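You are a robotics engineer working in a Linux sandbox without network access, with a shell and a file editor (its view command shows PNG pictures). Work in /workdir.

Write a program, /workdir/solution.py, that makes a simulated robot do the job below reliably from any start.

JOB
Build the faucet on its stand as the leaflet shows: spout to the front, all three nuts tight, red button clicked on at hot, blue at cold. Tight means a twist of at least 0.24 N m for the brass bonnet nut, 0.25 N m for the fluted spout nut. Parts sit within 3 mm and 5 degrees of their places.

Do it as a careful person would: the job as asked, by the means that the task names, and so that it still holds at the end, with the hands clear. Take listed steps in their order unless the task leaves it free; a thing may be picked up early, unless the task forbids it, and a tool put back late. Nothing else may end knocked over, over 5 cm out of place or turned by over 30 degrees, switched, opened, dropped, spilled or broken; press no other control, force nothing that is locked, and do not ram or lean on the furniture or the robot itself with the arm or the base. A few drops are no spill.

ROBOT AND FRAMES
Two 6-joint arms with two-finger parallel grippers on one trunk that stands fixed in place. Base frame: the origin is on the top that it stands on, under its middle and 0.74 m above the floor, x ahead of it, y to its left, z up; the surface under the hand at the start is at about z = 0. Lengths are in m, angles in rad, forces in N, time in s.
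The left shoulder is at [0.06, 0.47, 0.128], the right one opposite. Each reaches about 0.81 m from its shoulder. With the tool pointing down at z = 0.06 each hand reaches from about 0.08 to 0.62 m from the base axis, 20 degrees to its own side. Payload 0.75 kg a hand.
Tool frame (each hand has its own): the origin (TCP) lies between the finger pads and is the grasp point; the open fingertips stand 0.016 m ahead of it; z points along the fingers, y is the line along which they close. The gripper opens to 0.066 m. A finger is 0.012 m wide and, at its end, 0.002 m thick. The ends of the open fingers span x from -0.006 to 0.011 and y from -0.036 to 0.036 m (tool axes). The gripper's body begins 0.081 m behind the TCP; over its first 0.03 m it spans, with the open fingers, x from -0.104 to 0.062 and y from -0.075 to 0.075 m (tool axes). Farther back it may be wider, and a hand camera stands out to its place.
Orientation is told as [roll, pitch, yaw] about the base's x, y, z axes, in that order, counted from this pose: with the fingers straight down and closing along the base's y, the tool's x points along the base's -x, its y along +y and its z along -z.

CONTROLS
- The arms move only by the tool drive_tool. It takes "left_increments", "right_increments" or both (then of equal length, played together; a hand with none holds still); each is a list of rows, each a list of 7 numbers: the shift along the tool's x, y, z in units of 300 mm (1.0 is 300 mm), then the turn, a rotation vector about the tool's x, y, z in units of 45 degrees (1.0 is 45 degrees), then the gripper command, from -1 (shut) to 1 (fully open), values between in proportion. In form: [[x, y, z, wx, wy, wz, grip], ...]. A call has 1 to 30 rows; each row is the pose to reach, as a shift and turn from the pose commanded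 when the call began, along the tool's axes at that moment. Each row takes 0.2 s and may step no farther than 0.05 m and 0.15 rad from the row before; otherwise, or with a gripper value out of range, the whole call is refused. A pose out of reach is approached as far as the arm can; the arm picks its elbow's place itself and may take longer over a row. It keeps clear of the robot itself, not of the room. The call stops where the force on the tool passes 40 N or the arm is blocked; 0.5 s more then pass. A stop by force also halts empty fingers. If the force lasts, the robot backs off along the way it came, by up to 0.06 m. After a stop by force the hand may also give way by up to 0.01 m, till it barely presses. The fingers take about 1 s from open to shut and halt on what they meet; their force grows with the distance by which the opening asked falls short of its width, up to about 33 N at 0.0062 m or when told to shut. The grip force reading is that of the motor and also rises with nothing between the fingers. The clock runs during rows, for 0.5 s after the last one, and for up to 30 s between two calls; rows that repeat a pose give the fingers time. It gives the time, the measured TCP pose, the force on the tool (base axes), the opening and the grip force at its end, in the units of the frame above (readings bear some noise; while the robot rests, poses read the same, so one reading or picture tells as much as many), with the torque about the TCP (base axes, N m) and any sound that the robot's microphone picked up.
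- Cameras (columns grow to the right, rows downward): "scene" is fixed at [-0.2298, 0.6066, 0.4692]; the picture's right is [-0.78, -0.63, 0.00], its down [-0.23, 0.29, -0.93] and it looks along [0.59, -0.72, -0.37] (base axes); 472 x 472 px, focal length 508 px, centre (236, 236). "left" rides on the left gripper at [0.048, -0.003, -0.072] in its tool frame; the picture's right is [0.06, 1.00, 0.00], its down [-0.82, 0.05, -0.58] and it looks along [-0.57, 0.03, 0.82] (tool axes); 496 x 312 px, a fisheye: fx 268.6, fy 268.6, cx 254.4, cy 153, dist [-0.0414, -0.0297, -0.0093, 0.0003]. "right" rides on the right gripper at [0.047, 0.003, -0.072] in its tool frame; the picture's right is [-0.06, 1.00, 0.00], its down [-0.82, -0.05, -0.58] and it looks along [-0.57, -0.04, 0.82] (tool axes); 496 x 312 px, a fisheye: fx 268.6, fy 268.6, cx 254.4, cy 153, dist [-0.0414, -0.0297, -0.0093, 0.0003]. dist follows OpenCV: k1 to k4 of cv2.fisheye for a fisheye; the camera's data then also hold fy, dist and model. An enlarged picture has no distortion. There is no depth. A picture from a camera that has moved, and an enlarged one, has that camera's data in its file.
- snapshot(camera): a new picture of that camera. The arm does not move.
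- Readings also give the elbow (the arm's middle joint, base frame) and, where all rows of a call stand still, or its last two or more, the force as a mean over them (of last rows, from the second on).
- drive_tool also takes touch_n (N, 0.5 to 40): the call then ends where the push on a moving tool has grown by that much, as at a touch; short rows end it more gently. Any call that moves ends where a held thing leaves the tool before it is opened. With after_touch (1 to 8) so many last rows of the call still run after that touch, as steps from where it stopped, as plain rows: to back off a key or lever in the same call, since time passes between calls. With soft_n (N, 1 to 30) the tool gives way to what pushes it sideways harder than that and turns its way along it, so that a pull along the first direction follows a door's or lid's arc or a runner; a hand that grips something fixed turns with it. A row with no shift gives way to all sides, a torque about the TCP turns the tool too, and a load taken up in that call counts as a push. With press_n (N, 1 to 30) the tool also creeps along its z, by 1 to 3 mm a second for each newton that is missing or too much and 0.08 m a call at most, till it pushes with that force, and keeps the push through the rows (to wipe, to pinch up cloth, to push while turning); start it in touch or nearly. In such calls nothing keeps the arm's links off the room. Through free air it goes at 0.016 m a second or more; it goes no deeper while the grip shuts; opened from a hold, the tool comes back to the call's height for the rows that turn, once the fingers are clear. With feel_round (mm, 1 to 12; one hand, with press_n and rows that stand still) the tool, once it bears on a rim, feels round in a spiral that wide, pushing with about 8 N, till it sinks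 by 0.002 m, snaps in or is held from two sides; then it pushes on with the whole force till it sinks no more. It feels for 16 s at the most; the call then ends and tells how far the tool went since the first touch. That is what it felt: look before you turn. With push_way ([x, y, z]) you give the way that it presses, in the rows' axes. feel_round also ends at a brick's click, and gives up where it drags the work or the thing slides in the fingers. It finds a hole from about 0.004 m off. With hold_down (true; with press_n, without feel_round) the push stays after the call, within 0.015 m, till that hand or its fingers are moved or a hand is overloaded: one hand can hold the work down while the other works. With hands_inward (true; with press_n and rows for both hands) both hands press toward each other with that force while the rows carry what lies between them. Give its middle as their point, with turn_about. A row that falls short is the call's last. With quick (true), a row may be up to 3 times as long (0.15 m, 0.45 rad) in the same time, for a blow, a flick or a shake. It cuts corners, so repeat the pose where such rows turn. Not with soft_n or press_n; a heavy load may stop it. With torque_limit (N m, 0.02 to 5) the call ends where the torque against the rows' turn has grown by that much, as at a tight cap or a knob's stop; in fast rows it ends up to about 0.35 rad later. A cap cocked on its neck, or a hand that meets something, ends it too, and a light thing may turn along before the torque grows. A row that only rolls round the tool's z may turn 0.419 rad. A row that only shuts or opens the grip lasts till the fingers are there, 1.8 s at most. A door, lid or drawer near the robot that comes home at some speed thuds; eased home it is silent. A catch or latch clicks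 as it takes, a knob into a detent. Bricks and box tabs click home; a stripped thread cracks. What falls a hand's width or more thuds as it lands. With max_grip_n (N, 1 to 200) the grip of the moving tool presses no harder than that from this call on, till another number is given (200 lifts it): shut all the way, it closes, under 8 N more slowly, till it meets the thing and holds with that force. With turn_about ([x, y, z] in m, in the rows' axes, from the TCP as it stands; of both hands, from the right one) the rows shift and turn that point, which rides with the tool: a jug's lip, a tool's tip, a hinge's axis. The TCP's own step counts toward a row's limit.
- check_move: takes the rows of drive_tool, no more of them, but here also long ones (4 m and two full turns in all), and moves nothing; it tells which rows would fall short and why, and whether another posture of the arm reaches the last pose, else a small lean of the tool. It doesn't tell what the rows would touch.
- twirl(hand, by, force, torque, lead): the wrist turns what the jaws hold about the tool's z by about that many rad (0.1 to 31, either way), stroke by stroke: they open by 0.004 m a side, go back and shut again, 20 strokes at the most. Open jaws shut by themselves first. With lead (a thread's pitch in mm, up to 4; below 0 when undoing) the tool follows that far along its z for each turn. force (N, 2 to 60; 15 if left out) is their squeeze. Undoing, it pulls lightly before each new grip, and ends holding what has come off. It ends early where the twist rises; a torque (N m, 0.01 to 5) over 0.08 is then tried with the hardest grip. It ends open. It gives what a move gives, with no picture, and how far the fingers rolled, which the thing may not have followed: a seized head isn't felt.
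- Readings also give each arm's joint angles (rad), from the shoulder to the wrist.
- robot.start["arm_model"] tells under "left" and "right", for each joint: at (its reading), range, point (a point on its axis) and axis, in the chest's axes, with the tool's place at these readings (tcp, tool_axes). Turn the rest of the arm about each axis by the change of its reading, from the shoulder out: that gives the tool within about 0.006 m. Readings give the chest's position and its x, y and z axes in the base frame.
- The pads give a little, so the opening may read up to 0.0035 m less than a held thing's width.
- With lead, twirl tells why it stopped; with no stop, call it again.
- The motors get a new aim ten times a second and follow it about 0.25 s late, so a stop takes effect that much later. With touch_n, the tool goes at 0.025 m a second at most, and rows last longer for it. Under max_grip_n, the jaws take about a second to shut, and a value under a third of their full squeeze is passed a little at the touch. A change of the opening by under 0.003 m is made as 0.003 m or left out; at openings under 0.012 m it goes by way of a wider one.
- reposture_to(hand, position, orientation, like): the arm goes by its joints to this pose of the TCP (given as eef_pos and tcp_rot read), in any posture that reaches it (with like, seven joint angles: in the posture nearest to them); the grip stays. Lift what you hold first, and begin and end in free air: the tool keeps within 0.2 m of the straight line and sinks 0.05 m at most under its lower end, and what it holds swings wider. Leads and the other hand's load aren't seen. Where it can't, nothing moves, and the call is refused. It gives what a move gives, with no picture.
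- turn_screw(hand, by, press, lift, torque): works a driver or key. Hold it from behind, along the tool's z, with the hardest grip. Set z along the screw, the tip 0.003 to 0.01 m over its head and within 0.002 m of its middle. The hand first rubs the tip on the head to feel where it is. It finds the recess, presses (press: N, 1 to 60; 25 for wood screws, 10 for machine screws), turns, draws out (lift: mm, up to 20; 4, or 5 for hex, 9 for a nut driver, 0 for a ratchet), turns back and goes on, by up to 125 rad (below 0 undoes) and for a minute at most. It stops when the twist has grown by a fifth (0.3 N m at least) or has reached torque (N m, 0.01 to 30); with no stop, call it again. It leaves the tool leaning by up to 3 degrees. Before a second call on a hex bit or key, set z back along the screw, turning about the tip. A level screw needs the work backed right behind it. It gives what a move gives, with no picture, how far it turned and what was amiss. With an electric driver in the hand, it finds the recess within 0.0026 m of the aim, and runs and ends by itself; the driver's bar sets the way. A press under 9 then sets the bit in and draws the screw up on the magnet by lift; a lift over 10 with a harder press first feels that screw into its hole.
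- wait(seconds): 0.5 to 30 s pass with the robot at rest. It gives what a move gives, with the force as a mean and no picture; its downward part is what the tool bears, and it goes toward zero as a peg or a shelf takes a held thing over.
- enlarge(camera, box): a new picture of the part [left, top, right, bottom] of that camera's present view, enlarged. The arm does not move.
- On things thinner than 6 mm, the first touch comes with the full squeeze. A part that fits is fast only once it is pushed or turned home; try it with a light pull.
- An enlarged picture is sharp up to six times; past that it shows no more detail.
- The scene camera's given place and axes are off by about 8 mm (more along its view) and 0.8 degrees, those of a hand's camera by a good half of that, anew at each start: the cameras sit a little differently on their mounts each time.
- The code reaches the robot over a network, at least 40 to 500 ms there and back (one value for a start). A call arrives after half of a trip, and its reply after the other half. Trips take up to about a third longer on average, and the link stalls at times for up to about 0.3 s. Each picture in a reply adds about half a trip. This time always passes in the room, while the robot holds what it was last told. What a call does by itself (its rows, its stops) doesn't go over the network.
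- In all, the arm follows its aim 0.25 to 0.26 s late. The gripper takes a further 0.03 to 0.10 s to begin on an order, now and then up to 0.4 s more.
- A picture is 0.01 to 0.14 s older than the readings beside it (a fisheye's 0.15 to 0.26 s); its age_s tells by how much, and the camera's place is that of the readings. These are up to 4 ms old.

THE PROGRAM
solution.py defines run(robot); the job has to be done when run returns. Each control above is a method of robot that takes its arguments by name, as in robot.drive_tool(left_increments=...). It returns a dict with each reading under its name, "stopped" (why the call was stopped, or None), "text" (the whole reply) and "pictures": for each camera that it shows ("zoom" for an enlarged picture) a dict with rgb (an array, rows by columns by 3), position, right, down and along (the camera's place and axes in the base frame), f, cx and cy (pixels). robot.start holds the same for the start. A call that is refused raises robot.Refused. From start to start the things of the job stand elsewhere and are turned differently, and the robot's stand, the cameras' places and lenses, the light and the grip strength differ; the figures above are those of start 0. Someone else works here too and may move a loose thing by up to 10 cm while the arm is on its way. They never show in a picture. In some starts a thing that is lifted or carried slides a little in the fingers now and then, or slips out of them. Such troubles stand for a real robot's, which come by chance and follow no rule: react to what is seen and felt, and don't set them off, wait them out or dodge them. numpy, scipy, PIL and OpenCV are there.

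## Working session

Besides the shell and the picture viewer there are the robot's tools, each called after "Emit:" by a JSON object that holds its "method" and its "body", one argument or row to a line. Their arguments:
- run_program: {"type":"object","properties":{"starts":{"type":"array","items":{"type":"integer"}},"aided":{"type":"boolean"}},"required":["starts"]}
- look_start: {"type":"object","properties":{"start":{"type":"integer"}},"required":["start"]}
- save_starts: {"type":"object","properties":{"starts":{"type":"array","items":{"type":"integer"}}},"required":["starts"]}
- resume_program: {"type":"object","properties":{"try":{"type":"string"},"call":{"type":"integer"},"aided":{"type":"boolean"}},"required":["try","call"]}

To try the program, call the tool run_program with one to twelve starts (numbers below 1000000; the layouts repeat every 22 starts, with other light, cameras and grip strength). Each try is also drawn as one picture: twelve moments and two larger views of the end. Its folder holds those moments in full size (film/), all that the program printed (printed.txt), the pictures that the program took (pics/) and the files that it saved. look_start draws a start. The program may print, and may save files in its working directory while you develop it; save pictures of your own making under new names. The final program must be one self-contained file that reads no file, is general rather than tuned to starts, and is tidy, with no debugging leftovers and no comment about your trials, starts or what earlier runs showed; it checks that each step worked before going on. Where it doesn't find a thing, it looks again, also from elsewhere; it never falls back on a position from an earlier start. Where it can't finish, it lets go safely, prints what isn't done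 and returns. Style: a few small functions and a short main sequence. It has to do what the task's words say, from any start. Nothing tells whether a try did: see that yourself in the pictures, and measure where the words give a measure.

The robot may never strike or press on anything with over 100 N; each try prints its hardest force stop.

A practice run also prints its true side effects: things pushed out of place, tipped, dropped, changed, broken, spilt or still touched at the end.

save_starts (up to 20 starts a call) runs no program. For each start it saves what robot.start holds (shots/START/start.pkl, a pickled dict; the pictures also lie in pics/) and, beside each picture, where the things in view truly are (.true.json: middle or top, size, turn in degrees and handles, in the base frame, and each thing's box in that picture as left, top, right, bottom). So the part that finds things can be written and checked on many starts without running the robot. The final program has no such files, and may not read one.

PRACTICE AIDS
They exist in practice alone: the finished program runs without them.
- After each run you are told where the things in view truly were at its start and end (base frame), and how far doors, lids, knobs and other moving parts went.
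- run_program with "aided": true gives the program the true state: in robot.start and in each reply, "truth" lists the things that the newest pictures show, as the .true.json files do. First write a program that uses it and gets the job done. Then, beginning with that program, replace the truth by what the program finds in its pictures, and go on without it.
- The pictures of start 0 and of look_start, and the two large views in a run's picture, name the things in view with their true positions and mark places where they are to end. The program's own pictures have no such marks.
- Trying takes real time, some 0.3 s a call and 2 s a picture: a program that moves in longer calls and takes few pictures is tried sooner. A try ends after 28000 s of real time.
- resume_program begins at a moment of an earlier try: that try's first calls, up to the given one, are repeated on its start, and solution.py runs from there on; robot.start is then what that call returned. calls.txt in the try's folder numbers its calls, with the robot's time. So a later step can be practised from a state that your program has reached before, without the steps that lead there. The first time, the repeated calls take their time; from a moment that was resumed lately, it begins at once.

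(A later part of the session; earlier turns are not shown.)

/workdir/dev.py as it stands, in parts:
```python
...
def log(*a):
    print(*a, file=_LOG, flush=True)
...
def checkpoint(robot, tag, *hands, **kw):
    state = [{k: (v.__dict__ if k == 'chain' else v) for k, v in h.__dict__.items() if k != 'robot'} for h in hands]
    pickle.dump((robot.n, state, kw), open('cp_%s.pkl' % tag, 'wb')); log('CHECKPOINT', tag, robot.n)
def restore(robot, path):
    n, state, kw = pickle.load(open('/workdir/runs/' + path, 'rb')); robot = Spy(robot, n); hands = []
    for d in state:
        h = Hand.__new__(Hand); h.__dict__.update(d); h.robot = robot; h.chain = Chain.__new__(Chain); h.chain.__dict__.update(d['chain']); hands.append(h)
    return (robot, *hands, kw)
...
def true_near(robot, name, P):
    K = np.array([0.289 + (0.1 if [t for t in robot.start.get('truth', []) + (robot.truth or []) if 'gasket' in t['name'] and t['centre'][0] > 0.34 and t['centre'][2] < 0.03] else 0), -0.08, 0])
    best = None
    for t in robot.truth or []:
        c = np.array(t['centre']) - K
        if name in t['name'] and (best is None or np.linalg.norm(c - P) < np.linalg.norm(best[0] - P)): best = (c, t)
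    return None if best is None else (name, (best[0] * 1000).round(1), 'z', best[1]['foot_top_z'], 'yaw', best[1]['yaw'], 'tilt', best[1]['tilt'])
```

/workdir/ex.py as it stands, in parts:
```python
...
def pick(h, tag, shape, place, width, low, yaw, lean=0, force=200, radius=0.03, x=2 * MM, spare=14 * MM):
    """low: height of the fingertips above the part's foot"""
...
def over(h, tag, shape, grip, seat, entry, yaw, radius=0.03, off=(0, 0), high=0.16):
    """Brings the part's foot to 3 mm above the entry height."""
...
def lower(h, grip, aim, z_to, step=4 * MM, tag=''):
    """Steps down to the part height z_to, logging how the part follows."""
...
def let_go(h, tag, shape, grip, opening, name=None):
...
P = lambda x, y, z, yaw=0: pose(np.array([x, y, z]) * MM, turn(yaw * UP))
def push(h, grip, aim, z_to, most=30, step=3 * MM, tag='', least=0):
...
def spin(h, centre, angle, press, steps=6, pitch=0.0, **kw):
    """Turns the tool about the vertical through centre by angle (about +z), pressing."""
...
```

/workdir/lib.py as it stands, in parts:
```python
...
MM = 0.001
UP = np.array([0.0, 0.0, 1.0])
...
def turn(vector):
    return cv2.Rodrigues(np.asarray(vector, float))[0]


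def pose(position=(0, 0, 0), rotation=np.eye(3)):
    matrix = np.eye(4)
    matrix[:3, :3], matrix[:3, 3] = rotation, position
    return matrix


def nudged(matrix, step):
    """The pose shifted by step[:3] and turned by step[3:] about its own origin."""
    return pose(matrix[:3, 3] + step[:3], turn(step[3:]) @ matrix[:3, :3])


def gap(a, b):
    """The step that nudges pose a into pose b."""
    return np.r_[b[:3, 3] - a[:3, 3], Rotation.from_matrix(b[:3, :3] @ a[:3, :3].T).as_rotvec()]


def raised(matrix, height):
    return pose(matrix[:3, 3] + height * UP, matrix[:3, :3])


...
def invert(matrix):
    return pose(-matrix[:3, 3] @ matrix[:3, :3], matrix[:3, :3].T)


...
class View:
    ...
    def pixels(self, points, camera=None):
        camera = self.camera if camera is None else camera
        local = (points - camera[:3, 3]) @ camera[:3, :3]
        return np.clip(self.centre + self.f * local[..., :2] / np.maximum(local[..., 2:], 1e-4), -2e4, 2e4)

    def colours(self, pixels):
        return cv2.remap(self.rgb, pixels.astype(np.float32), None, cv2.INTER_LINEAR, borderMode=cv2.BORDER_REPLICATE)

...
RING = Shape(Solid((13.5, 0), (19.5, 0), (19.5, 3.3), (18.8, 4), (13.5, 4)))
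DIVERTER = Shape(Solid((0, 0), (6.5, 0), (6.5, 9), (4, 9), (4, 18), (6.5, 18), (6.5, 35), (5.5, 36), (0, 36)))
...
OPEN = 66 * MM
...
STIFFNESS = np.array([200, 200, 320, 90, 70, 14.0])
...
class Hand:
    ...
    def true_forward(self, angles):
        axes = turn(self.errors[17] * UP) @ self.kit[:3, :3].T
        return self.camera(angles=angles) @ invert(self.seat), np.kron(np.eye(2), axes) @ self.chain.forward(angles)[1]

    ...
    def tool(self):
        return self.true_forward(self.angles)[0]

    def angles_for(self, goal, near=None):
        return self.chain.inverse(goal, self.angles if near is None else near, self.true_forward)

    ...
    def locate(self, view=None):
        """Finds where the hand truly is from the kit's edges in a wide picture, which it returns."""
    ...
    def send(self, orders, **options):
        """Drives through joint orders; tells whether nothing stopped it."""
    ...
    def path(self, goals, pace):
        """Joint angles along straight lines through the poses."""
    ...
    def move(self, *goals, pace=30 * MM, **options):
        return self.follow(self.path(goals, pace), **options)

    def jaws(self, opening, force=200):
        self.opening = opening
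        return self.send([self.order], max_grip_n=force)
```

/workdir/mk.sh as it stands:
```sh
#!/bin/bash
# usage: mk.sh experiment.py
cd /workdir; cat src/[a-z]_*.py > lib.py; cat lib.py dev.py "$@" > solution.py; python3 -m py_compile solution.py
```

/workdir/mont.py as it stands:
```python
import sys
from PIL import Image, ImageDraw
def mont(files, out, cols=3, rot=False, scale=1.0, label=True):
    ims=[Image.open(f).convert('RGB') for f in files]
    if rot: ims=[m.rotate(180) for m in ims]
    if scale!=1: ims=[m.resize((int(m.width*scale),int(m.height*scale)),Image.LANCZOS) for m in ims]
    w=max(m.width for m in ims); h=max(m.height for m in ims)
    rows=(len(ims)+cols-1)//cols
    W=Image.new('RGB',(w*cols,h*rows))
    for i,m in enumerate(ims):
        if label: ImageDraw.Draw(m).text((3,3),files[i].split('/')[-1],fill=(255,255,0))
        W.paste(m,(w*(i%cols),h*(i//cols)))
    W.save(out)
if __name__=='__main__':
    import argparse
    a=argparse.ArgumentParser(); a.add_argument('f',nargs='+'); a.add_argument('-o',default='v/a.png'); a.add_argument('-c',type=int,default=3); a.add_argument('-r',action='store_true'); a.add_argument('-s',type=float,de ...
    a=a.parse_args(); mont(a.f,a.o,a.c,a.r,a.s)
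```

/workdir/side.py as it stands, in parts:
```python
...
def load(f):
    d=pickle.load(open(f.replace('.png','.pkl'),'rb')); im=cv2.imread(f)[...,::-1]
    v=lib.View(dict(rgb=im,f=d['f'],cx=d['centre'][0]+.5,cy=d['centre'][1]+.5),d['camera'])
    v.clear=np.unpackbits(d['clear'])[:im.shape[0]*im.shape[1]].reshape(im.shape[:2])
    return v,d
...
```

```bash
cd /workdir && ./lg 018 300
```

```text
/workdir/runs/018_start0
 regrip at [-0.17 -101.37 88.32] -> [-0.29 1.31 0.48 0.46 -0.02 0.01] w 0.0311 q6 -2.16
CHECKPOINT nut_s0 202
 spin -20 [0.04 -99.96 88.49] F [-1.7 -3.2 -3.6] M [-0.18 -0.12 0.13] lead6 6 q6 -1.80 w 0.0311 
 spin -40 [0.51 -100.16 88.28] F [-1.2 -3.5 -2.8] M [-0.18 0.23 0.01] lead6 4 q6 -1.45 w 0.0311 
 spin -60 [0.78 -100.28 88.27] F [-1.2 -4.7 -2. ] M [0. 0.35 0.03] lead6 -3 q6 -1.10 w 0.0311 
 spin -80 [0.82 -100.66 88.37] F [-1.8 -4.3 -1.4] M [-0.08 0.11 0.1 ] lead6 1 q6 -0.75 w 0.0311 
 spin -100 [1.28 -101.07 88.18] F [-2.5 -3.1 -2.3] M [-0.27 -0.22 0.1 ] lead6 5 q6 -0.41 w 0.0311 
 spin -120 [1.06 -101.48 88.09] F [-2.5 -3.5 -0.8] M [-0.09 -0.38 0.09] lead6 4 q6 -0.07 w 0.0311 
 spin -140 [0.7 -101.98 87.98] F [-2.6 -3.5 -1.2] M [-0.02 -0.35 0.08] lead6 5 q6 0.28 w 0.0311 
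 spin -160 [0.57 -102.31 87.81] F [-3.8 -4.2 -1.2] M [0.18 -0.53 0.1 ] lead6 1 q6 0.63 w 0.0311 
 spin -180 [0.04 -102.57 87.77] F [-3.1 -3.3 -0.1] M [0.16 -0.53 0.09] lead6 1 q6 0.97 w 0.0311 
 spin -200 [-0.16 -102.47 87.51] F [0. 0.3 2.3] M [0.3 -0.39 0.14] lead6 8 q6 1.31 w 0.0311 
 spin -220 [-0.54 -102.16 87.43] F [1.7 4.1 5. ] M [0.26 -0.3 0.11] lead6 7 q6 1.66 w 0.0311 
 spin -240 [-1. -102.14 87.29] F [4.9 5.9 5.3] M [-0.36 0.32 0.1 ] lead6 3 q6 2.02 w 0.0311 
 regrip at [-0.74 -100.91 86.31] -> [0.22 0.99 -0.12 0.28 -0.13 0. ] w 0.0311 q6 -2.14
CHECKPOINT nut_s1 220
 spin -20 [-0.13 -99.81 85.97] F [-3. -6.8 -3. ] M [0.16 -0.16 0.09] lead6 9 q6 -1.79 w 0.0311 
 spin -40 [0.22 -100.13 85.81] F [-3.6 -7.5 -4.4] M [0.53 -0.3 0.01] lead6 3 q6 -1.43 w 0.0311 
 spin -60 [0.6 -100.2 85.9] F [-3.4 -6.6 -4.1] M [0.18 -0.44 0.13] lead6 11 q6 -1.09 w 0.0311 
 spin -80 [0.9 -100.68 85.72] F [-4.2 -7.9 -4.9] M [0.31 -0.35 0.13] lead6 9 q6 -0.75 w 0.0311 
 spin -100 [1.24 -100.98 85.76] F [-5.1 -7.7 -3.2] M [0.34 -0.38 0.08] lead6 6 q6 -0.40 w 0.0311 
 spin -120 [1.13 -101.37 85.56] F [-2. -2.7 -3.4] M [0.07 -0.42 0.15] lead6 11 q6 -0.06 w 0.0311 
 spin -140 [1.05 -101.83 85.28] F [-3.3 -3.7 -3.9] M [0.15 -0.48 0.12] lead6 11 q6 0.29 w 0.0311 
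 spin -160 [0.71 -102.23 85.3 ] F [1.1 0.7 1.1] M [0.18 -0.34 0.13] lead6 6 q6 0.63 w 0.0311 
 spin -180 [0.23 -102.34 85.34] F [0.8 -0.8 0.4] M [0.47 -0.31 0.15] lead6 7 q6 0.98 w 0.0311 
 spin -200 [-0.06 -102.43 84.86] F [2.9 1.7 1.7] M [0.43 -0.3 0.15] lead6 10 q6 1.32 w 0.0311 
 spin -220 [-0.63 -102.53 85.04] F [3.7 2.6 2.9] M [0.24 -0.29 0.1 ] lead6 12 q6 1.67 w 0.0311 
 spin -240 [-0.79 -102.02 85.02] F [2.2 3. 2.6] M [0.26 -0.32 0.11] lead6 8 q6 2.02 w 0.0311 
 regrip at [-0.32 -100.83 84.61] -> [0.01 0.91 0.08 0.29 -0.13 0.35] w 0.0311 q6 -2.14
CHECKPOINT nut_s2 238
 spin -20 [0.27 -99.91 84.56] F [-0.3 -1.5 0.1] M [-0.56 0.24 0.08] lead6 13 q6 -1.79 w 0.0311 
 spin -40 [0.42 -100.33 84.28] F [-3.3 -7.2 -4.3] M [0.36 -0.23 0.05] lead6 7 q6 -1.43 w 0.0311 
 spin -60 [0.59 -100.7 84.69] F [-4.2 -7.5 -4. ] M [0.25 -0.31 0.1 ] lead6 13 q6 -1.09 w 0.0311 
 spin -80 [0.8 -101.09 84.32] F [-3.9 -5.9 -4.3] M [0.34 -0.38 0.1 ] lead6 11 q6 -0.74 w 0.0311 
 spin -100 [1.03 -101.38 84.15] F [-5.1 -6.8 -4.5] M [0.31 -0.57 0.14] lead6 10 q6 -0.40 w 0.0311 
 spin -120 [1.03 -101.68 84.06] F [-4.8 -6.7 -2. ] M [0.17 -0.33 0.11] lead6 10 q6 -0.05 w 0.0311 
 spin -140 [0.35 -102.05 84.08] F [-3.2 -3.7 -4.8] M [0.2 -0.47 0.09] lead6 10 q6 0.29 w 0.0311 
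 spin -160 [0.23 -102.35 84.09] F [1.2 -1.2 0.5] M [0.31 -0.24 0.09] lead6 8 q6 0.64 w 0.0311 
 spin -180 [-0.36 -102.54 83.93] F [-0.5 0.9 -0.5] M [0.14 -0.39 0.12] lead6 10 q6 0.98 w 0.0311 
 spin -200 [-0.45 -102.52 83.66] F [3.2 2.6 0.5] M [0.4 -0.34 0.13] lead6 7 q6 1.33 w 0.0311 
 spin -220 [-1.01 -102.21 83.55] F [4.3 2.4 0.9] M [0.02 -0.12 0.14] lead6 5 q6 1.68 w 0.0311 
 spin -240 [-1.18 -101.81 83.54] F [2.5 3.6 2.1] M [0.17 -0.16 0.14] lead6 10 q6 2.03 w 0.0311 
 regrip at [-1.11 -100.01 83.48] -> [-0.31 0.02 0.11 0.01 0.12 0.12] w 0.0311 q6 -2.14
CHECKPOINT nut_s3 256
 spin -20 [-1.03 -99.6 83.67] F [-1.7 -2.9 -1.7] M [-0.24 0.04 0.06] lead6 8 q6 -1.79 w 0.0311 
 spin -40 [-0.36 -99.72 83.66] F [-3.2 -6.8 -4.1] M [0.29 -0.17 0.01] lead6 5 q6 -1.44 w 0.0311 
 spin -60 [0.21 -99.71 83.48] F [-2.4 -4.6 -5. ] M [-0.05 0.05 0.02] lead6 8 q6 -1.09 w 0.0311 
 spin -80 [0.6 -99.92 83.29] F [-2.1 -6.3 -2.1] M [0.13 0.37 0.02] lead6 -4 q6 -0.73 w 0.0311 
 spin -100 [1.07 -100.52 83.19] F [-4.4 -6.3 -4. ] M [0.16 -0.44 0.06] lead6 5 q6 -0.39 w 0.0311 
 spin -120 [1.34 -101. 83.23] F [-4.9 -7.6 -3.5] M [0.38 -0.46 0.08] lead6 4 q6 -0.05 w 0.0311 
 spin -140 [1.38 -101.69 83.22] F [-5.4 -5.9 -3.5] M [0.09 -0.56 0.13] lead6 9 q6 0.29 w 0.0311 
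 spin -160 [1.24 -102.16 83.16] F [-1.8 -3.4 -0.1] M [0.35 -0.38 0.14] lead6 5 q6 0.64 w 0.0311 
 spin -180 [0.65 -102.45 82.91] F [-0.3 -0.7 0.2] M [0.45 -0.35 0.16] lead6 7 q6 0.98 w 0.0311 
 spin -200 [0.25 -102.74 82.86] F [0.1 -0.5 0.7] M [0.46 -0.47 0.16] lead6 7 q6 1.33 w 0.0311 
 spin -220 [-0.22 -102.94 82.84] F [4.1 3.1 3.8] M [-0.24 0.31 0.12] lead6 6 q6 1.68 w 0.0311 
 spin -240 [-0.88 -102.83 82.73] F [4.8 4.6 4.9] M [-0.44 0.42 0.06] lead6 5 q6 2.03 w 0.0311 
 regrip at [-0.39 -99.04 82.9 ] -> [-0.22 -0.97 -0.41 0.02 0.01 0.46] w 0.0311 q6 -2.14
CHECKPOINT nut_s4 274
 spin -20 [-0.13 -100. 82.38] F [2.3 0.4 0.1] M [-0.53 0.32 0.01] lead6 14 q6 -1.79 w 0.0311 
 spin -40 [0.24 -100.34 82.48] F [-3.5 -7.5 -4. ] M [0.55 -0.3 0.04] lead6 4 q6 -1.43 w 0.0311 
 spin -60 [0.51 -100.61 82.19] F [-3.2 -6.9 -3.1] M [0.26 -0.38 0.08] lead6 13 q6 -1.09 w 0.0311 
 spin -80 [0.82 -100.8 82.29] F [-4.3 -6.9 -4. ] M [0.41 -0.47 0.08] lead6 10 q6 -0.74 w 0.0311 
 spin -100 [0.65 -101.4 82.12] F [-4. -7. -5.] M [0.42 -0.44 0.04] lead6 9 q6 -0.39 w 0.0311 
 spin -120 [0.55 -101.79 82.15] F [-5.2 -5.8 -5. ] M [0.19 -0.56 0.11] lead6 14 q6 -0.05 w 0.0311 
 spin -140 [0.67 -101.96 82.16] F [-4.5 -8.1 -4. ] M [0.35 -0.48 0.11] lead6 11 q6 0.29 w 0.0311 
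 spin -160 [0.16 -102.08 81.88] F [0.7 1.8 0.4] M [0.15 -0.34 0.08] lead6 11 q6 0.64 w 0.0311 
 spin -180 [-0.04 -102.45 81.7 ] F [-0.4 1.1 0.2] M [0.3 -0.43 0.13] lead6 10 q6 0.98 w 0.0311 
 spin -200 [-0.25 -102.31 81.56] F [0.3 1.2 1.3] M [0.4 -0.46 0.11] lead6 11 q6 1.33 w 0.0311 
 spin -220 [-0.8 -102.03 81.64] F [4.3 5.2 4.1] M [-0.16 0.26 0.11] lead6 11 q6 1.68 w 0.0311 
 spin -240 [-1.36 -101.74 81.34] F [3.7 3.8 3.6] M [-0.01 0.06 0.14] lead6 11 q6 2.02 w 0.0311 
 regrip at [-0.4 -100.13 80.79] -> [-0.52 0.15 0.2 0.15 0.12 0.63] w 0.0311 q6 -2.15
CHECKPOINT nut_s5 292
 spin -20 [-0.53 -100.07 80.77] F [-0.5 -1.1 0.3] M [-0.51 0.25 0.07] lead6 16 q6 -1.80 w 0.0311 
 spin -40 [-0.24 -100.09 80.87] F [-5.1 -8.3 -3.7] M [0.36 -0.36 0.16] lead6 16 q6 -1.45 w 0.0311 
 spin -60 [0.45 -100.26 80.96] F [-4.7 -6.7 -3.9] M [0.45 -0.22 0.33] lead6 30 q6 -1.12 w 0.0311 
 spin -80 [0.4 -100.24 81.29] F [-1. -2.9 0. ] M [-0.03 0.19 0.95] lead6 68 q6 -0.81 w 0.0324 
CHECKPOINT nut_t 296
('nut', array([-1., -102., 74.]), 'z', [0.063, 0.085], 'yaw', 13.0, 'tilt', 0)
```

```bash
cd /workdir && cat > e5.py <<'E'

def run(robot):
    robot, L, R, k = restore(robot, '018_start0/cp_nut_t.pkl')
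    h = R; c = (0, -0.1016)
    for i in range(5):
        spin(h, c, -0.12, 0, 1)
    h.jaws(OPEN)
    h.move(raised(h.tool, 0.06), rest=2); h.locate()
    log(true_near(robot, 'nut', np.array([0, -0.1016, 0.075])))
    # diverter
    g = pick(R, 'div', DIVERTER, P(95, -250, 12), 13 * MM, 24 * MM, 0.8, x=2 * MM)
    g, aim = over(R, 'div', DIVERTER, g, (0, 0), 0.119, 1.2)
    checkpoint(robot, 'div_over', L, R, g=g, aim=aim)
    push(R, g, aim, 0.080, 12, step=3 * MM)
    let_go(R, 'div', DIVERTER, g, 26 * MM, 'diverter')
    checkpoint(robot, 'div', L, R)
    g = pick(R, 'ring', RING, P(151, -245, 20), 39 * MM, 0 * MM, 0.5, x=2 * MM, force=20)
    g, aim = over(R, 'ring', RING, g, (0, 0), 0.119, 1.2, high=0.18)
    checkpoint(robot, 'ring_over', L, R, g=g, aim=aim)
    push(R, g, aim, 0.058, 16, step=4 * MM)
    let_go(R, 'ring', RING, g, 50 * MM)
    checkpoint(robot, 'ring', L, R)
E
./mk.sh ex.py e5.py
```

```text
(no output)
```

Emit:
{"method": "resume_program", "body": {
  "try": "018_start0",
  "call": 296,
  "aided": true
}}

```text
start 0: the program ran to its end; ended at 485 s after 64 calls; force stops 0; side effects: none; picture: runs/019_start0/film.png
truly, at the start (base frame, m): chrome deck plate middle [0.409, -0.08, 0.019], turned -90.0 degrees; valve cartridge middle [0.246, 0.115, 0.047], turned -90.0 degrees; fiber gasket middle [0.246, 0.172, 0.022], turned -90.0 degrees; chrome dome middle [0.316, 0.128, 0.031], turned -90.0 degrees; cross handle middle [0.329, 0.218, 0.022], turned -90.0 degrees; spout seal ring middle [0.44, -0.325, 0.022], turned -90.0 degrees; valve cartridge middle [0.246, -0.275, 0.047], turned -90.0 degrees; fiber gasket middle [0.246, -0.332, 0.022], turned -90.0 degrees; chrome dome middle [0.316, -0.288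, 0.031], turned -90.0 degrees; cross handle middle [0.329, -0.378, 0.022], turned -90.0 degrees; spout seal ring middle [0.44, -0.395, 0.022], turned -90.0 degrees; swing spout middle [0.439, 0.169, 0.045], turned -180.0 degrees; spray diverter middle [0.384, -0.33, 0.03], turned -90.0 degrees; brass bonnet nut middle [0.252, 0.246, 0.023], turned -22.0 degrees; red index button middle [0.382, 0.185, 0.019], turned -90.0 degrees; brass bonnet nut middle [0.252, -0.395, 0.023], turned -90.0 degrees
truly, at the end (base frame, m): chrome deck plate middle [0.287, -0.079, 0.049], turned -90.0 degrees; valve cartridge middle [0.246, 0.115, 0.047], turned -90.0 degrees; fiber gasket middle [0.246, 0.172, 0.022], turned -90.0 degrees; chrome dome middle [0.316, 0.128, 0.031], turned -90.0 degrees; cross handle middle [0.329, 0.218, 0.022], turned -90.0 degrees; spout seal ring middle [0.439, -0.325, 0.022], turned -85.0 degrees; valve cartridge middle [0.288, -0.181, 0.087], turned -46.0 degrees; chrome dome middle [0.316, -0.288, 0.031], turned -90.0 degrees; cross handle middle [0.329, -0.378, 0.022], turned -90.0 degrees; spout seal ring middle [0.44, -0.395, 0.022], turned -90.0 degrees; swing spout middle [0.438, 0.169, 0.045], turned -180.0 degrees; spray diverter middle [0.39, -0.088, 0.019], turned -85.0 degrees; brass bonnet nut middle [0.252, 0.246, 0.023], turned -22.0 degrees; red index button middle [0.382, 0.185, 0.019], turned -90.0 degrees; brass bonnet nut middle [0.288, -0.182, 0.074], turned 8.0 degrees; blue index button middle [0.382, 0.12, 0.019], turned -90.0 degrees
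```

```bash
cd /workdir && ./lg 019 300; python3 mont.py -c 4 -s 0.75 -o v/a.png runs/019_start0/o*.jpg
```

```text
/workdir/runs/019_start0
 spin -7 [0.61 -100.12 81.27] F [0.3 -2.8 0.1] M [-0.11 0.27 1.08] lead6 83 q6 -0.76 w 0.0329 
 spin -7 [0.64 -100.1 81.27] F [0.5 -3.5 -0.2] M [-0.03 0.21 1.18] lead6 86 q6 -0.72 w 0.0331 
 spin -7 [0.57 -100.16 81.37] F [-0.2 -3.5 -0.5] M [0.09 0.2 1.27] lead6 92 q6 -0.68 w 0.0336 
 spin -7 [0.62 -100.13 81.35] F [0.7 -4.8 0.3] M [0.18 0.23 1.34] lead6 96 q6 -0.65 w 0.0338 
 spin -7 [0.53 -99.9 81.44] F [1.2 -0.6 -0.3] M [-0.06 0.26 0.9 ] lead6 80 q6 -0.60 w 0.0345 
('nut', array([-1., -102., 74.]), 'z', [0.063, 0.085], 'yaw', 8.0, 'tilt', 0)
div at [95.01 -250.1 12.35] share 0.44 score 0.35
 grasp miss [-0.17 0.19 -0.48 -0.05 -0.02 0.02]
 shut: width 0.0115 grip 33.1 moved [0.29 0.1 -0.31 0.03 -0.04 -0.23]
 grip [2.32 0.36 40.17]
 held [-0.29 -0.36 -1.53 0.31 -0.86 0. ] share 0.53 score 0.29 width 0.0115
 held [-0.42 -0.26 -1. 0.12 -0.35 0. ] share 0.44 score 0.24 width 0.0115
 approach 4 [2.12 -0.42 0.79 -0.08 -0.52 0.1 ]
CHECKPOINT div_over 321
 F 0 part [-1.6 0.62 119.25] tilt [0.25 -0.17] F [4.6 6.9 14.5] w 0.0115 
 F 0 part [-1.57 0.73 119.22] tilt [0.19 -0.33] F [2.7 6.2 15.7] w 0.0115 
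 F 4 part [-1.28 0.94 119.1 ] tilt [-0.23 -0.67] F [0.9 3.5 17.4] w 0.0115 
 F 8 part [-1.27 0.98 119.09] tilt [-0.25 -0.72] F [1.8 7.6 22.3] w 0.0115 
 F 12 part [-1.26 0.98 118.99] tilt [-0.25 -0.72] F [-0.3 1.6 22.5] w 0.0115 
div set [-1.09 -3.47 120.31] share 0.17 ('diverter', array([101., -8., 19.]), 'z', [0.009, 0.028], 'yaw', -85.0, 'tilt', 90)
CHECKPOINT div 332
ring at [150.83 -245.05 20.4 ] share 0.39 score 0.40
 grasp miss [-1.7 -0.88 -1.58 -0.31 0.41 0.07]
 shut: width 0.0382 grip 18.8 moved [-0.69 -0.2 -1.76 -0. 0.25 0.46]
 grip [3.29 -0.14 15.81]
 #340 drive_tool: stopped in row 6 (right hand): the held thing left the tool; the commanded pose is now the measured one
 held [3.64 -0.16 2.35 -0.06 0.61 0. ] share 0.06 score 0.02 width 0.0
 held [-1.45 0.78 2.35 0.05 -2.18 0. ] share 0.14 score 0.05 width 0.0
 approach 4 [0.69 -0.36 1.86 -0.16 -0.33 -0.07]
CHECKPOINT ring_over 349
 F 0 part [-0.74 0.52 120.03] tilt [-0.17 -0.34] F [1. 3.6 16.1] w 0.0 
 F 4 part [-0.74 0.52 120.03] tilt [-0.17 -0.34] F [-3. -4. 13.8] w 0.0 
 F 8 part [-0.69 0.54 119.88] tilt [-0.34 -0.47] F [0.4 4.3 23.9] w 0.0 
 F 12 part [-0.69 0.54 119.88] tilt [-0.34 -0.47] F [-1.5 0.3 25.6] w 0.0 
 F 16 part [-0.63 0.56 119.79] tilt [-0.23 -0.5 ] F [0.1 3. 32. ] w 0.0 
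ring set [-3.45 -3.78 119.46] share 0.14 ('ring', array([150., -245., 22.]), 'z', [0.02, 0.024], 'yaw', -85.0, 'tilt', 0)
CHECKPOINT ring 360
```

View /workdir/v/a.png

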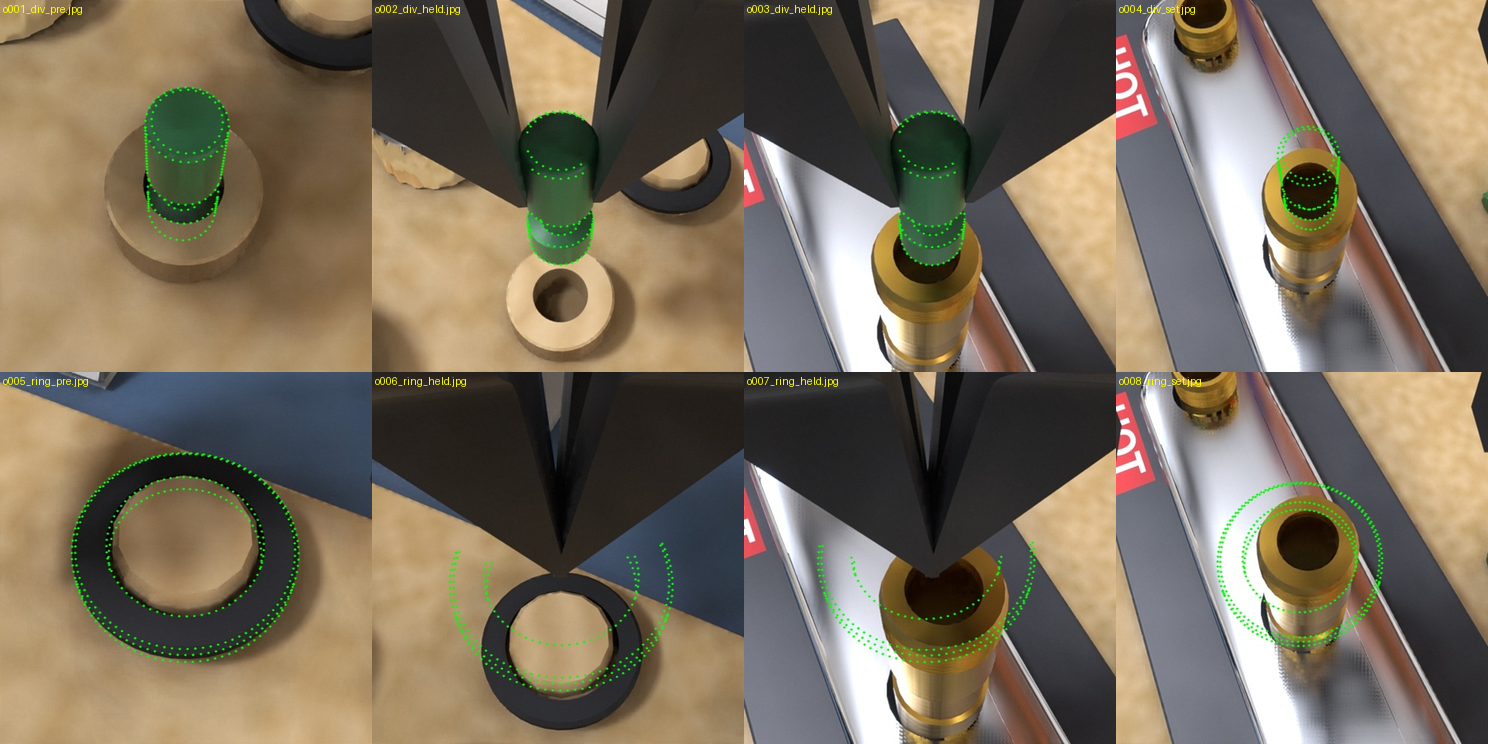

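```bash
cd /workdir && cat >> ex.py <<'E'

def bear(h, goals, press, **kw):
    """Goes through poses, pressing down."""
    orders, last = [], h.angles
    J = h.true_forward(last)[1]
    way = np.clip(2 * np.linalg.solve(J, [0, 0, -1, 0, 0, 0]), -1, 1)
    for goal in goals:
        a = h.angles_for(goal, last)
        if orders: way = np.clip((a - last) / 6e-4, -1, 1)
        orders.append(a + h.bias + way * h.play - press * J[2] / STIFFNESS); last = a
    return h.send(orders, **kw)

def wiggle(h, grip, aim, radius, press=6):
    z = h.tool[2, 3] - 1 * MM
    goals = [pose([aim[0, 3] + r * np.cos(t), aim[1, 3] + r * np.sin(t), z], aim[:3, :3]) for t, r in zip(np.arange(24) * np.pi / 4, np.r_[np.linspace(0.3, 1, 8), np.ones(8), np.linspace(1, 0, 8)] * radius)]
    for k in range(0, 24, 6):
        bear(h, goals[k:k + 6], press)
        p = h.tool @ grip
        log('  wiggle %.1f part' % (radius * 1000), p[:3, 3] * 1000, 'tilt', np.degrees(p[:2, 2]), 'F', h.force, 'w', h.width)

def insert(h, grip, aim, entry, z_to, most, step=3 * MM):
    for radius in (0, 1.2, 2.2, 3.2):
        if radius: wiggle(h, grip, aim, radius * MM)
        push(h, grip, aim, z_to, 0, step)
        if (h.tool @ grip)[2, 3] < entry - 1.5 * MM: break
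    push(h, grip, aim, z_to, most, step)
E
cat > e5.py <<'E'

def run(robot):
    robot, L, R, k = restore(robot, '019_start0/cp_div_over.pkl')
    g, aim = k['g'], k['aim']; h = R
    # repeatability of all-joint approaches
    goal = pose([0, 0, 0.128], turn(np.arctan2((aim @ g)[1, 0], (aim @ g)[0, 0]) * UP)) @ invert(g)
    rng = np.random.default_rng(0)
    for delta, rows in ((0.008, 1), (0.016, 1), (0.016, 3), (0.03, 1), (0.03, 3)):
        res, mis = [], []
        for i in range(6):
            gl = nudged(goal, np.r_[rng.normal(0, 0.5 * MM, 2), 0, 0, 0, 0])
            a = h.angles_for(gl); up = h.angles_for(raised(gl, 0.012)) - a
            s = np.where(abs(up) > 0.004, np.sign(up), 1); off = s * np.maximum(abs(up), delta)
            st = a + off + h.bias + s * h.play; en = a + h.bias - s * h.play
            h.send([(h.order + st) / 2, st, st] + [a + off * (1 - (j + 1) / rows) + h.bias - s * h.play for j in range(rows)] + [en])
            res.append((h.angles - a) * 1000); mis.append(gap(gl, h.tool)[:3] * 1000)
        log(delta, rows, 'mean', np.mean(res, 0), 'sd', np.std(res, 0), 'xyz', np.mean(mis, 0), np.std(mis, 0))
    log('bias', h.bias * 1000, 'play', h.play * 1000, s)
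    aim = raised(nudged(goal, np.r_[1.5 * MM, -1 * MM, 0, 0, 0, 0]), -6 * MM)
    h.move(aim, rest=2)
    insert(h, g, aim, 0.119, 0.08, 12)
    checkpoint(robot, 'div_in', L, R, g=g, aim=aim)
    let_go(R, 'div', DIVERTER, g, 26 * MM, 'diverter')
    checkpoint(robot, 'div', L, R)
    g = pick(R, 'ring', RING, P(151, -245, 20), 39 * MM, -1 * MM, 0.5, x=2 * MM)
    if R.width < 0.01: return
    g, aim = over(R, 'ring', RING, g, (0, 0), 0.130, 1.2, high=0.18)
    checkpoint(robot, 'ring_over', L, R, g=g, aim=aim)
    lower(R, g, aim, 0.121)
    insert(R, g, aim, 0.119, 0.058, 16, step=4 * MM)
    let_go(R, 'ring', RING, g, 50 * MM)
    checkpoint(robot, 'ring', L, R)
E
./mk.sh ex.py e5.py
```

```text
(no output)
```

Emit:
{"method": "resume_program", "body": {
  "try": "019_start0",
  "call": 321,
  "aided": true
}}

```text
start 0: the program ran to its end; ended at 565 s after 92 calls; force stops 0; side effects: none; picture: runs/020_start0/film.png
truly, at the start (base frame, m): chrome deck plate middle [0.409, -0.08, 0.019], turned -90.0 degrees; valve cartridge middle [0.246, 0.115, 0.047], turned -90.0 degrees; fiber gasket middle [0.246, 0.172, 0.022], turned -90.0 degrees; chrome dome middle [0.316, 0.128, 0.031], turned -90.0 degrees; cross handle middle [0.329, 0.218, 0.022], turned -90.0 degrees; spout seal ring middle [0.44, -0.325, 0.022], turned -90.0 degrees; valve cartridge middle [0.246, -0.275, 0.047], turned -90.0 degrees; fiber gasket middle [0.246, -0.332, 0.022], turned -90.0 degrees; chrome dome middle [0.316, -0.288, 0.031], turned -90.0 degrees; cross handle middle [0.329, -0.378, 0.022], turned -90.0 degrees; spout seal ring middle [0.44, -0.395, 0.022], turned -90.0 degrees; swing spout middle [0.439, 0.169, 0.045], turned -180.0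 degrees; spray diverter middle [0.384, -0.33, 0.03], turned -90.0 degrees; brass bonnet nut middle [0.252, 0.246, 0.023], turned -22.0 degrees; red index button middle [0.382, 0.185, 0.019], turned -90.0 degrees; brass bonnet nut middle [0.252, -0.395, 0.023], turned -90.0 degrees
truly, at the end (base frame, m): chrome deck plate middle [0.286, -0.079, 0.049], turned -90.0 degrees; valve cartridge middle [0.245, 0.115, 0.047], turned -90.0 degrees; fiber gasket middle [0.246, 0.172, 0.022], turned -90.0 degrees; chrome dome middle [0.315, 0.128, 0.031], turned -90.0 degrees; cross handle middle [0.329, 0.218, 0.022], turned -90.0 degrees; spout seal ring middle [0.288, -0.079, 0.058], turned -39.0 degrees; valve cartridge middle [0.287, -0.181, 0.087], turned -46.0 degrees; chrome dome middle [0.314, -0.288, 0.031], turned -90.0 degrees; cross handle middle [0.327, -0.378, 0.022], turned -90.0 degrees; spout seal ring middle [0.438, -0.395, 0.022], turned -90.0 degrees; swing spout middle [0.438, 0.169, 0.045], turned -180.0 degrees; spray diverter middle [0.287, -0.08, 0.11], turned -62.0 degrees; brass bonnet nut middle [0.252, 0.246, 0.023], turned -22.0 degrees; red index button middle [0.382, 0.185, 0.019], turned -90.0 degrees; brass bonnet nut middle [0.287, -0.182, 0.074], turned 8.0 degrees; blue index button middle [0.381, 0.12, 0.019], turned -90.0 degrees
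```

```bash
cd /workdir && ./lg 020 300; python3 mont.py -c 3 -s 0.6 -o v/a.png runs/020_start0/o*.jpg
```

```text
/workdir/runs/020_start0
0.008 1 mean [2.36 7.3 -0.79 -5.74 2.03 -1.54] sd [0.63 1.77 2.28 1.33 2.23 1.22] xyz [0.09 0. -3.03] [0.13 0.18 0.71]
0.016 1 mean [3.07 10.13 -2. -6.1 3.1 -0.94] sd [0.7 2.49 4.06 1.94 3.72 1.86] xyz [-0.05 0.27 -3.94] [0.28 0.39 0.39]
0.016 3 mean [4.31 10.7 -2.72 -6.91 2.84 2.28] sd [0.89 1.36 2.28 1.59 3.25 0.97] xyz [-0.28 0.67 -3.98] [0.15 0.2 0.29]
0.03 1 mean [2.17 8.45 -0.42 -5.64 2.76 0.35] sd [1.1 2.08 3.41 1.64 3.66 1.63] xyz [0.05 -0.19 -3.65] [0.3 0.3 0.15]
0.03 3 mean [3.77 11.25 -4.22 -6.52 4.68 2.54] sd [0.86 1.97 3.25 1.06 3.21 1.82] xyz [-0.14 0.58 -3.78] [0.34 0.35 0.34]
bias [-1.72 -2.21 -6.84 2.05 3.79 -2.73] play [1. 14.53 6.84 5.45 3.45 3.14] [1. 1. -1. 1. 1. 1.]
 F 0 part [1.43 -0.91 116.36] tilt [-0.01 0.09] F [1.1 3.8 5.2] w 0.0115 
 F 0 part [1.83 -1. 113.03] tilt [-0.14 0.07] F [1. 2.1 4.4] w 0.0115 
 F 0 part [1.8 -0.89 108.45] tilt [-0.11 0.18] F [0.8 2.7 5.5] w 0.0115 
 F 0 part [1.9 -0.8 103.85] tilt [-0.12 0.19] F [1. 1.9 4.7] w 0.0115 
 F 0 part [2.03 -0.24 99.62] tilt [-0.16 0.08] F [0.9 1.6 5.1] w 0.0115 
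 F 0 part [1.61 -1.19 95.42] tilt [-0.14 0.14] F [0.6 3.1 8.3] w 0.0115 
 F 0 part [1.71 -1.18 95.4 ] tilt [-0.27 0.12] F [3. 3.2 16.2] w 0.0115 
 F 0 part [1.73 -1.11 95.38] tilt [-0.31 0.02] F [2.5 2.6 16.4] w 0.0115 
 F 4 part [1.76 -1.09 95.34] tilt [-0.36 -0.15] F [0.7 0.8 19. ] w 0.0115 
 F 8 part [1.76 -1.09 95.24] tilt [-0.36 -0.15] F [0.1 1.2 20.7] w 0.0115 
 F 12 part [1.76 -1.09 95.24] tilt [-0.36 -0.15] F [1. 0.8 25.8] w 0.0115 
CHECKPOINT div_in 363
div set [-0.76 -2.52 103.01] share 0.27 ('diverter', array([0., 0., 110.]), 'z', [0.092, 0.128], 'yaw', -66.0, 'tilt', 0)
CHECKPOINT div 369
ring at [150.79 -245.06 20.6 ] share 0.38 score 0.38
 grasp miss [-0.54 0.18 -0.53 0.03 -0.05 -0.22]
 shut: width 0.0377 grip 33.1 moved [-0.1 0.29 -0.61 0.03 -0.05 -0. ]
 grip [2.44 0.13 14.92]
 held [0.14 -0.23 2.7 -0.03 2.06 0. ] share 0.06 score 0.02 width 0.0173
 held [2.35 0.86 -0.64 0.06 4. -0. ] share 0.14 score 0.02 width 0.0173
 approach 2 [0.17 -0.12 1.67 -0.07 -0.15 -0.3 ]
CHECKPOINT ring_over 384
 aim z 129.2 part [0.25 0.5 130.75] tilt [-0.07 -0.36] F [3. 6.5 15.9] w 0.0173 
 aim z 125.2 part [0.39 0.89 130.25] tilt [-0.28 -0.77] F [4.3 4.7 18.3] w 0.0173 
 aim z 121.2 part [0.99 1.18 129.82] tilt [-0.66 -1.19] F [3.5 6.7 20.4] w 0.0173 
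 aim z 121.0 part [1.81 1.41 129.59] tilt [-0.76 -1.34] F [4. 4.7 18.4] w 0.0173 
 F 0 part [2.14 0.44 129. ] tilt [-0.93 -1.1 ] F [0.1 1. 2.8] w 0.02 
 wiggle 1.2 part [0.02 -2.27 120.71] tilt [-0.01 0.84] F [6.1 10.7 1.8] w 0.0373
 wiggle 1.2 part [-0.2 -2.28 120.71] tilt [-0.01 0.84] F [5.1 5.3 0.1] w 0.0373
 wiggle 1.2 part [0.49 -1.33 120.2 ] tilt [0.07 0.69] F [-6.6 -12.5 -1.6] w 0.0373
 wiggle 1.2 part [0.56 -1.29 120.14] tilt [0.14 0.91] F [-1.5 -4.5 1.9] w 0.0373
 F 0 part [1.12 -0.89 112.29] tilt [-0.18 0.35] F [2.3 3.9 4.6] w 0.0373 
 F 0 part [1.05 -0.97 106.43] tilt [-0.32 0.16] F [1.5 2.1 5.1] w 0.0373 
 F 0 part [1.16 -1.36 100.28] tilt [-0.44 0.02] F [2.1 4.5 5.2] w 0.0373 
 F 0 part [0.92 -1.54 94.03] tilt [-0.3 0.28] F [0.6 1.7 4.2] w 0.0373 
 F 0 part [1.12 -1.15 88.32] tilt [-0.32 0.23] F [0.7 2.4 5.2] w 0.0373 
 F 0 part [1.31 -1.49 82.42] tilt [-0.31 0.29] F [1.9 1.5 4.3] w 0.0373 
 F 0 part [1.02 -1.58 77.38] tilt [-0.38 0.13] F [2.9 2.4 4.7] w 0.0373 
 F 0 part [1.04 -1.5 72.18] tilt [-0.38 0.13] F [1.2 2.2 4.1] w 0.0373 
 F 0 part [1.2 -1.44 66.1 ] tilt [-0.3 0.23] F [1.5 1.7 3.4] w 0.0373 
 F 0 part [0.82 -1.54 61.37] tilt [-0.34 0.13] F [1.6 4.2 7. ] w 0.0373 
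 F 0 part [1.14 -0.99 60.33] tilt [-0.42 -0.09] F [0.8 2.3 12.7] w 0.0373 
 F 0 part [1.15 -0.88 60.22] tilt [-0.44 -0.14] F [0.7 2.6 14.9] w 0.0373 
 F 4 part [1.48 -0.02 58.86] tilt [-0.53 -0.41] F [2.3 3.9 17.5] w 0.037 
 F 8 part [1.49 0.43 57.82] tilt [-0.61 -0.61] F [3.9 7.1 21.9] w 0.037 
ring set [0.41 0.82 56.04] share 0.27 ('ring', array([-1., 1., 58.]), 'z', [0.056, 0.06], 'yaw', -39.0, 'tilt', 0)
CHECKPOINT ring 413
```

View /workdir/v/a.png

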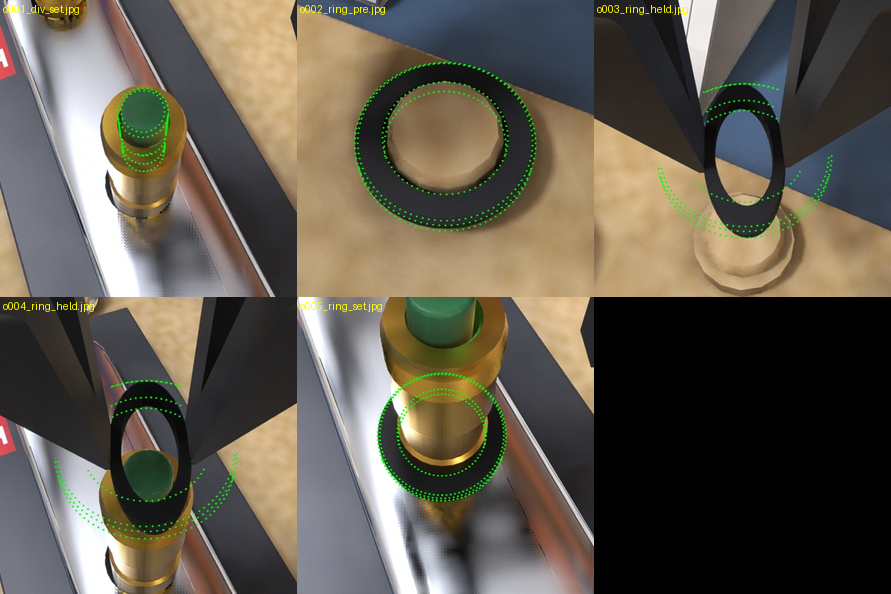

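```bash
cd /workdir && python3 - <<'E'
import json,glob
for s in range(22):
    T=[]
    for f in glob.glob(f'shots/{s}/pics/*.true.json'):
        d=json.load(open(f)); T+= d if isinstance(d,list) else d.get('things',[])
    seen=set(); K=0.289+(0.1 if s in (2,4,5,7,9,11,14,16,20,21) else 0)
    out=[]
    for t in T:
        key=(t['name'],tuple(t['centre']))
        if key in seen: continue
        seen.add(key)
        if s==0 and ('spout' in t['name'] or 'handle' in t['name']): print(t)
        if any(k in t['name'] for k in ('swing','handle','divert','button','bonnet')):
            c=t['centre']; out.append('%s(%d,%d,%d y%d t%d)'%(t['name'].split()[-1][:3],round((c[0]-K)*1e3),round((c[1]+.08)*1e3),round(c[2]*1e3),t['yaw'],t['tilt']))
    print(s,'F' if K>.3 else 'n',' '.join(sorted(out)))
E
python3 - <<'E'
import sys; sys.path.insert(0,'/workdir')
import os; os.chdir('/workdir')
from side import *
v,d=load('runs/009_start0/k036_spout.png'); print(v.eye*1e3)
ys=np.arange(0.37,0.14,-0.00025); zs=np.arange(0.1,0,-0.00025)
pts=np.stack(np.broadcast_arrays(0.150,ys[None],zs[:,None]),-1)
im=np.ascontiguousarray(v.colours(v.pixels(pts)).astype(np.uint8)[...,::-1]); g=im.copy()
for y in range(140,371,10): x=int((370-y)*4); cv2.line(g,(x,0),(x,400),(0,255,255)); cv2.putText(g,str(y),(x,395),0,.35,(0,255,0))
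for z in range(0,101,10): y=int((100-z)*4); cv2.line(g,(0,y),(920,y),(0,255,255)); cv2.putText(g,str(z),(2,y),0,.35,(0,255,0))
cv2.imwrite('v/a.png',cv2.addWeighted(im,.6,g,.4,0))
E
```

```text
{'name': 'cross handle', 'centre': [0.329, 0.218, 0.022], 'size': [0.062, 0.062, 0.02], 'yaw': -90.0, 'tilt': 0, 'foot_top_z': [0.012, 0.032], 'box': [89, 343, 119, 366]}
{'name': 'spout seal ring', 'centre': [0.44, -0.325, 0.022], 'size': [0.039, 0.039, 0.004], 'yaw': -90.0, 'tilt': 0, 'foot_top_z': [0.02, 0.024], 'box': [251, 232, 267, 239]}
{'name': 'cross handle', 'centre': [0.329, -0.378, 0.022], 'size': [0.062, 0.062, 0.02], 'yaw': -90.0, 'tilt': 0, 'foot_top_z': [0.012, 0.032], 'box': [299, 234, 319, 246]}
{'name': 'spout seal ring', 'centre': [0.44, -0.395, 0.022], 'size': [0.039, 0.039, 0.004], 'yaw': -90.0, 'tilt': 0, 'foot_top_z': [0.02, 0.024], 'box': [268, 224, 283, 231]}
{'name': 'swing spout', 'centre': [0.439, 0.169, 0.045], 'size': [0.04, 0.192, 0.072], 'yaw': -180.0, 'tilt': 3, 'foot_top_z': [0.003, 0.086], 'box': [27, 279, 132, 337]}
0 n but(93,265,19 y-90 t0) div(95,-250,30 y-90 t0) han(40,-298,22 y-90 t0) han(40,298,22 y-90 t0) nut(-37,-315,23 y-90 t0) nut(-37,326,23 y-22 t0) spo(150,249,45 y-180 t3)
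1 n but(100,259,19 y138 t0) div(93,-311,30 y60 t0) han(-104,321,12 y115 t12) han(40,-298,22 y-90 t0) nut(-37,-315,23 y-90 t0) nut(-37,315,23 y-90 t0) spo(150,249,45 y-180 t3)
2 F but(93,265,19 y-90 t0) div(192,-320,18 y70 t0) han(-112,217,10 y45 t0) han(46,-324,22 y153 t0) nut(-37,-315,23 y-90 t0) nut(-41,322,23 y44 t0) spo(150,249,45 y-180 t3)
3 n but(93,265,19 y-90 t0) div(97,-357,18 y-50 t0) han(-115,313,11 y-105 t8) han(40,-298,22 y-90 t0) nut(-37,-315,23 y-90 t0) nut(-37,315,23 y-90 t0) spo(150,249,45 y-180 t3)
4 F but(93,265,19 y-90 t0) div(74,-239,30 y-89 t0) han(30,371,12 y-7 t13) han(40,-298,22 y-90 t0) nut(-37,-315,23 y-90 t0) nut(-37,315,23 y-90 t0) spo(150,249,45 y-180 t3)
5 F but(93,265,19 y-90 t0) div(188,-363,18 y10 t0) han(40,-298,22 y-90 t0) han(40,298,22 y-90 t0) nut(-37,315,23 y-90 t0) nut(-42,-331,23 y60 t0) spo(150,249,45 y-180 t3)
6 n but(102,282,19 y41 t0) div(95,-250,30 y-90 t0) han(40,298,22 y-90 t0) han(58,-330,22 y-90 t0) nut(-37,-315,23 y-90 t0) nut(-37,315,23 y-90 t0) spo(150,249,45 y-180 t3)
7 F but(93,265,19 y-90 t0) div(193,-317,18 y16 t0) han(39,387,10 y134 t0) han(66,-315,22 y127 t0) nut(-18,301,23 y-134 t0) nut(-37,-315,23 y-90 t0) spo(150,249,45 y-180 t3)
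8 n but(93,265,19 y-90 t0) div(43,-264,30 y-135 t0) han(40,298,22 y-90 t0) han(71,-339,22 y83 t0) nut(-37,-315,23 y-90 t0) nut(-37,315,23 y-90 t0) spo(150,249,45 y-180 t3)
9 F but(93,265,19 y-90 t0) div(95,-250,30 y-90 t0) han(40,298,22 y-90 t0) han(55,-307,22 y-170 t0) nut(-37,-315,23 y-90 t0) nut(-37,315,23 y-90 t0) spo(150,249,45 y-180 t3)
10 n but(93,265,19 y-90 t0) div(194,-343,18 y-177 t0) han(-103,278,12 y100 t12) han(69,-312,22 y-67 t0) nut(-37,-315,23 y-90 t0) nut(-37,315,23 y-90 t0) spo(150,249,45 y-180 t3)
11 F but(93,265,19 y-90 t0) div(39,-263,30 y-82 t0) han(32,365,12 y178 t13) han(79,-329,22 y107 t0) nut(-37,-315,23 y-90 t0) nut(-37,315,23 y-90 t0) spo(150,249,45 y-180 t3)
12 n but(93,265,19 y-90 t0) div(183,-363,18 y170 t0) han(40,298,22 y-90 t0) han(73,-321,22 y-113 t0) nut(-37,-315,23 y-90 t0) nut(-37,315,23 y-90 t0) spo(150,249,45 y-180 t3)
13 n but(93,265,19 y-90 t0) div(134,-276,18 y-124 t90) han(-100,249,12 y94 t13) han(40,-298,22 y-90 t0) nut(-37,-315,23 y-90 t0) nut(-55,322,23 y38 t0) spo(150,249,45 y-180 t3)
14 F but(93,265,19 y-90 t0) div(84,-365,18 y13 t0) han(28,386,10 y106 t0) han(40,-298,22 y-90 t0) nut(-37,-315,23 y-90 t0) nut(-37,315,23 y-90 t0) spo(150,249,45 y-180 t3)
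15 n but(78,250,19 y-162 t0) div(194,-340,18 y-102 t0) han(-101,251,12 y1 t13) han(40,-298,22 y-90 t0) nut(-37,315,23 y-90 t0) nut(-54,-311,23 y30 t0) spo(150,249,45 y-180 t3)
16 F but(93,265,19 y-90 t0) div(95,-250,30 y-90 t0) han(40,298,22 y-90 t0) han(71,-319,22 y74 t0) nut(-37,-315,23 y-90 t0) nut(-37,315,23 y-90 t0) spo(150,249,45 y-180 t3)
17 n but(93,265,19 y-90 t0) div(95,-250,30 y-90 t0) han(-118,286,10 y-68 t0) han(40,-298,22 y-90 t0) nut(-37,-315,23 y-90 t0) nut(-37,315,23 y-90 t0) spo(150,249,45 y-180 t3)
18 n but(93,265,19 y-90 t0) div(127,-362,18 y42 t0) han(-139,213,10 y147 t0) han(40,-315,22 y-130 t0) nut(-37,-315,23 y-90 t0) nut(-45,319,23 y-39 t0) spo(150,249,45 y-180 t3)
19 n but(93,265,19 y-90 t0) div(95,-250,30 y-90 t0) han(19,-326,22 y97 t0) han(40,298,22 y-90 t0) nut(-37,315,23 y-90 t0) nut(-53,-299,23 y15 t0) spo(150,249,45 y-180 t3)
20 F but(93,265,19 y-90 t0) div(110,-272,30 y-34 t0) han(40,-298,22 y-90 t0) han(40,298,22 y-90 t0) nut(-36,-298,23 y-13 t0) nut(-37,315,23 y-90 t0) spo(150,249,45 y-180 t3)
21 F but(93,265,19 y-90 t0) div(105,-301,30 y-161 t0) han(39,337,22 y53 t0) han(46,-337,22 y93 t0) nut(-37,315,23 y-90 t0) nut(-48,-322,23 y-24 t0) spo(150,249,45 y-180 t3)
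[-69.53250644 235.70107028 188.90755922]
```

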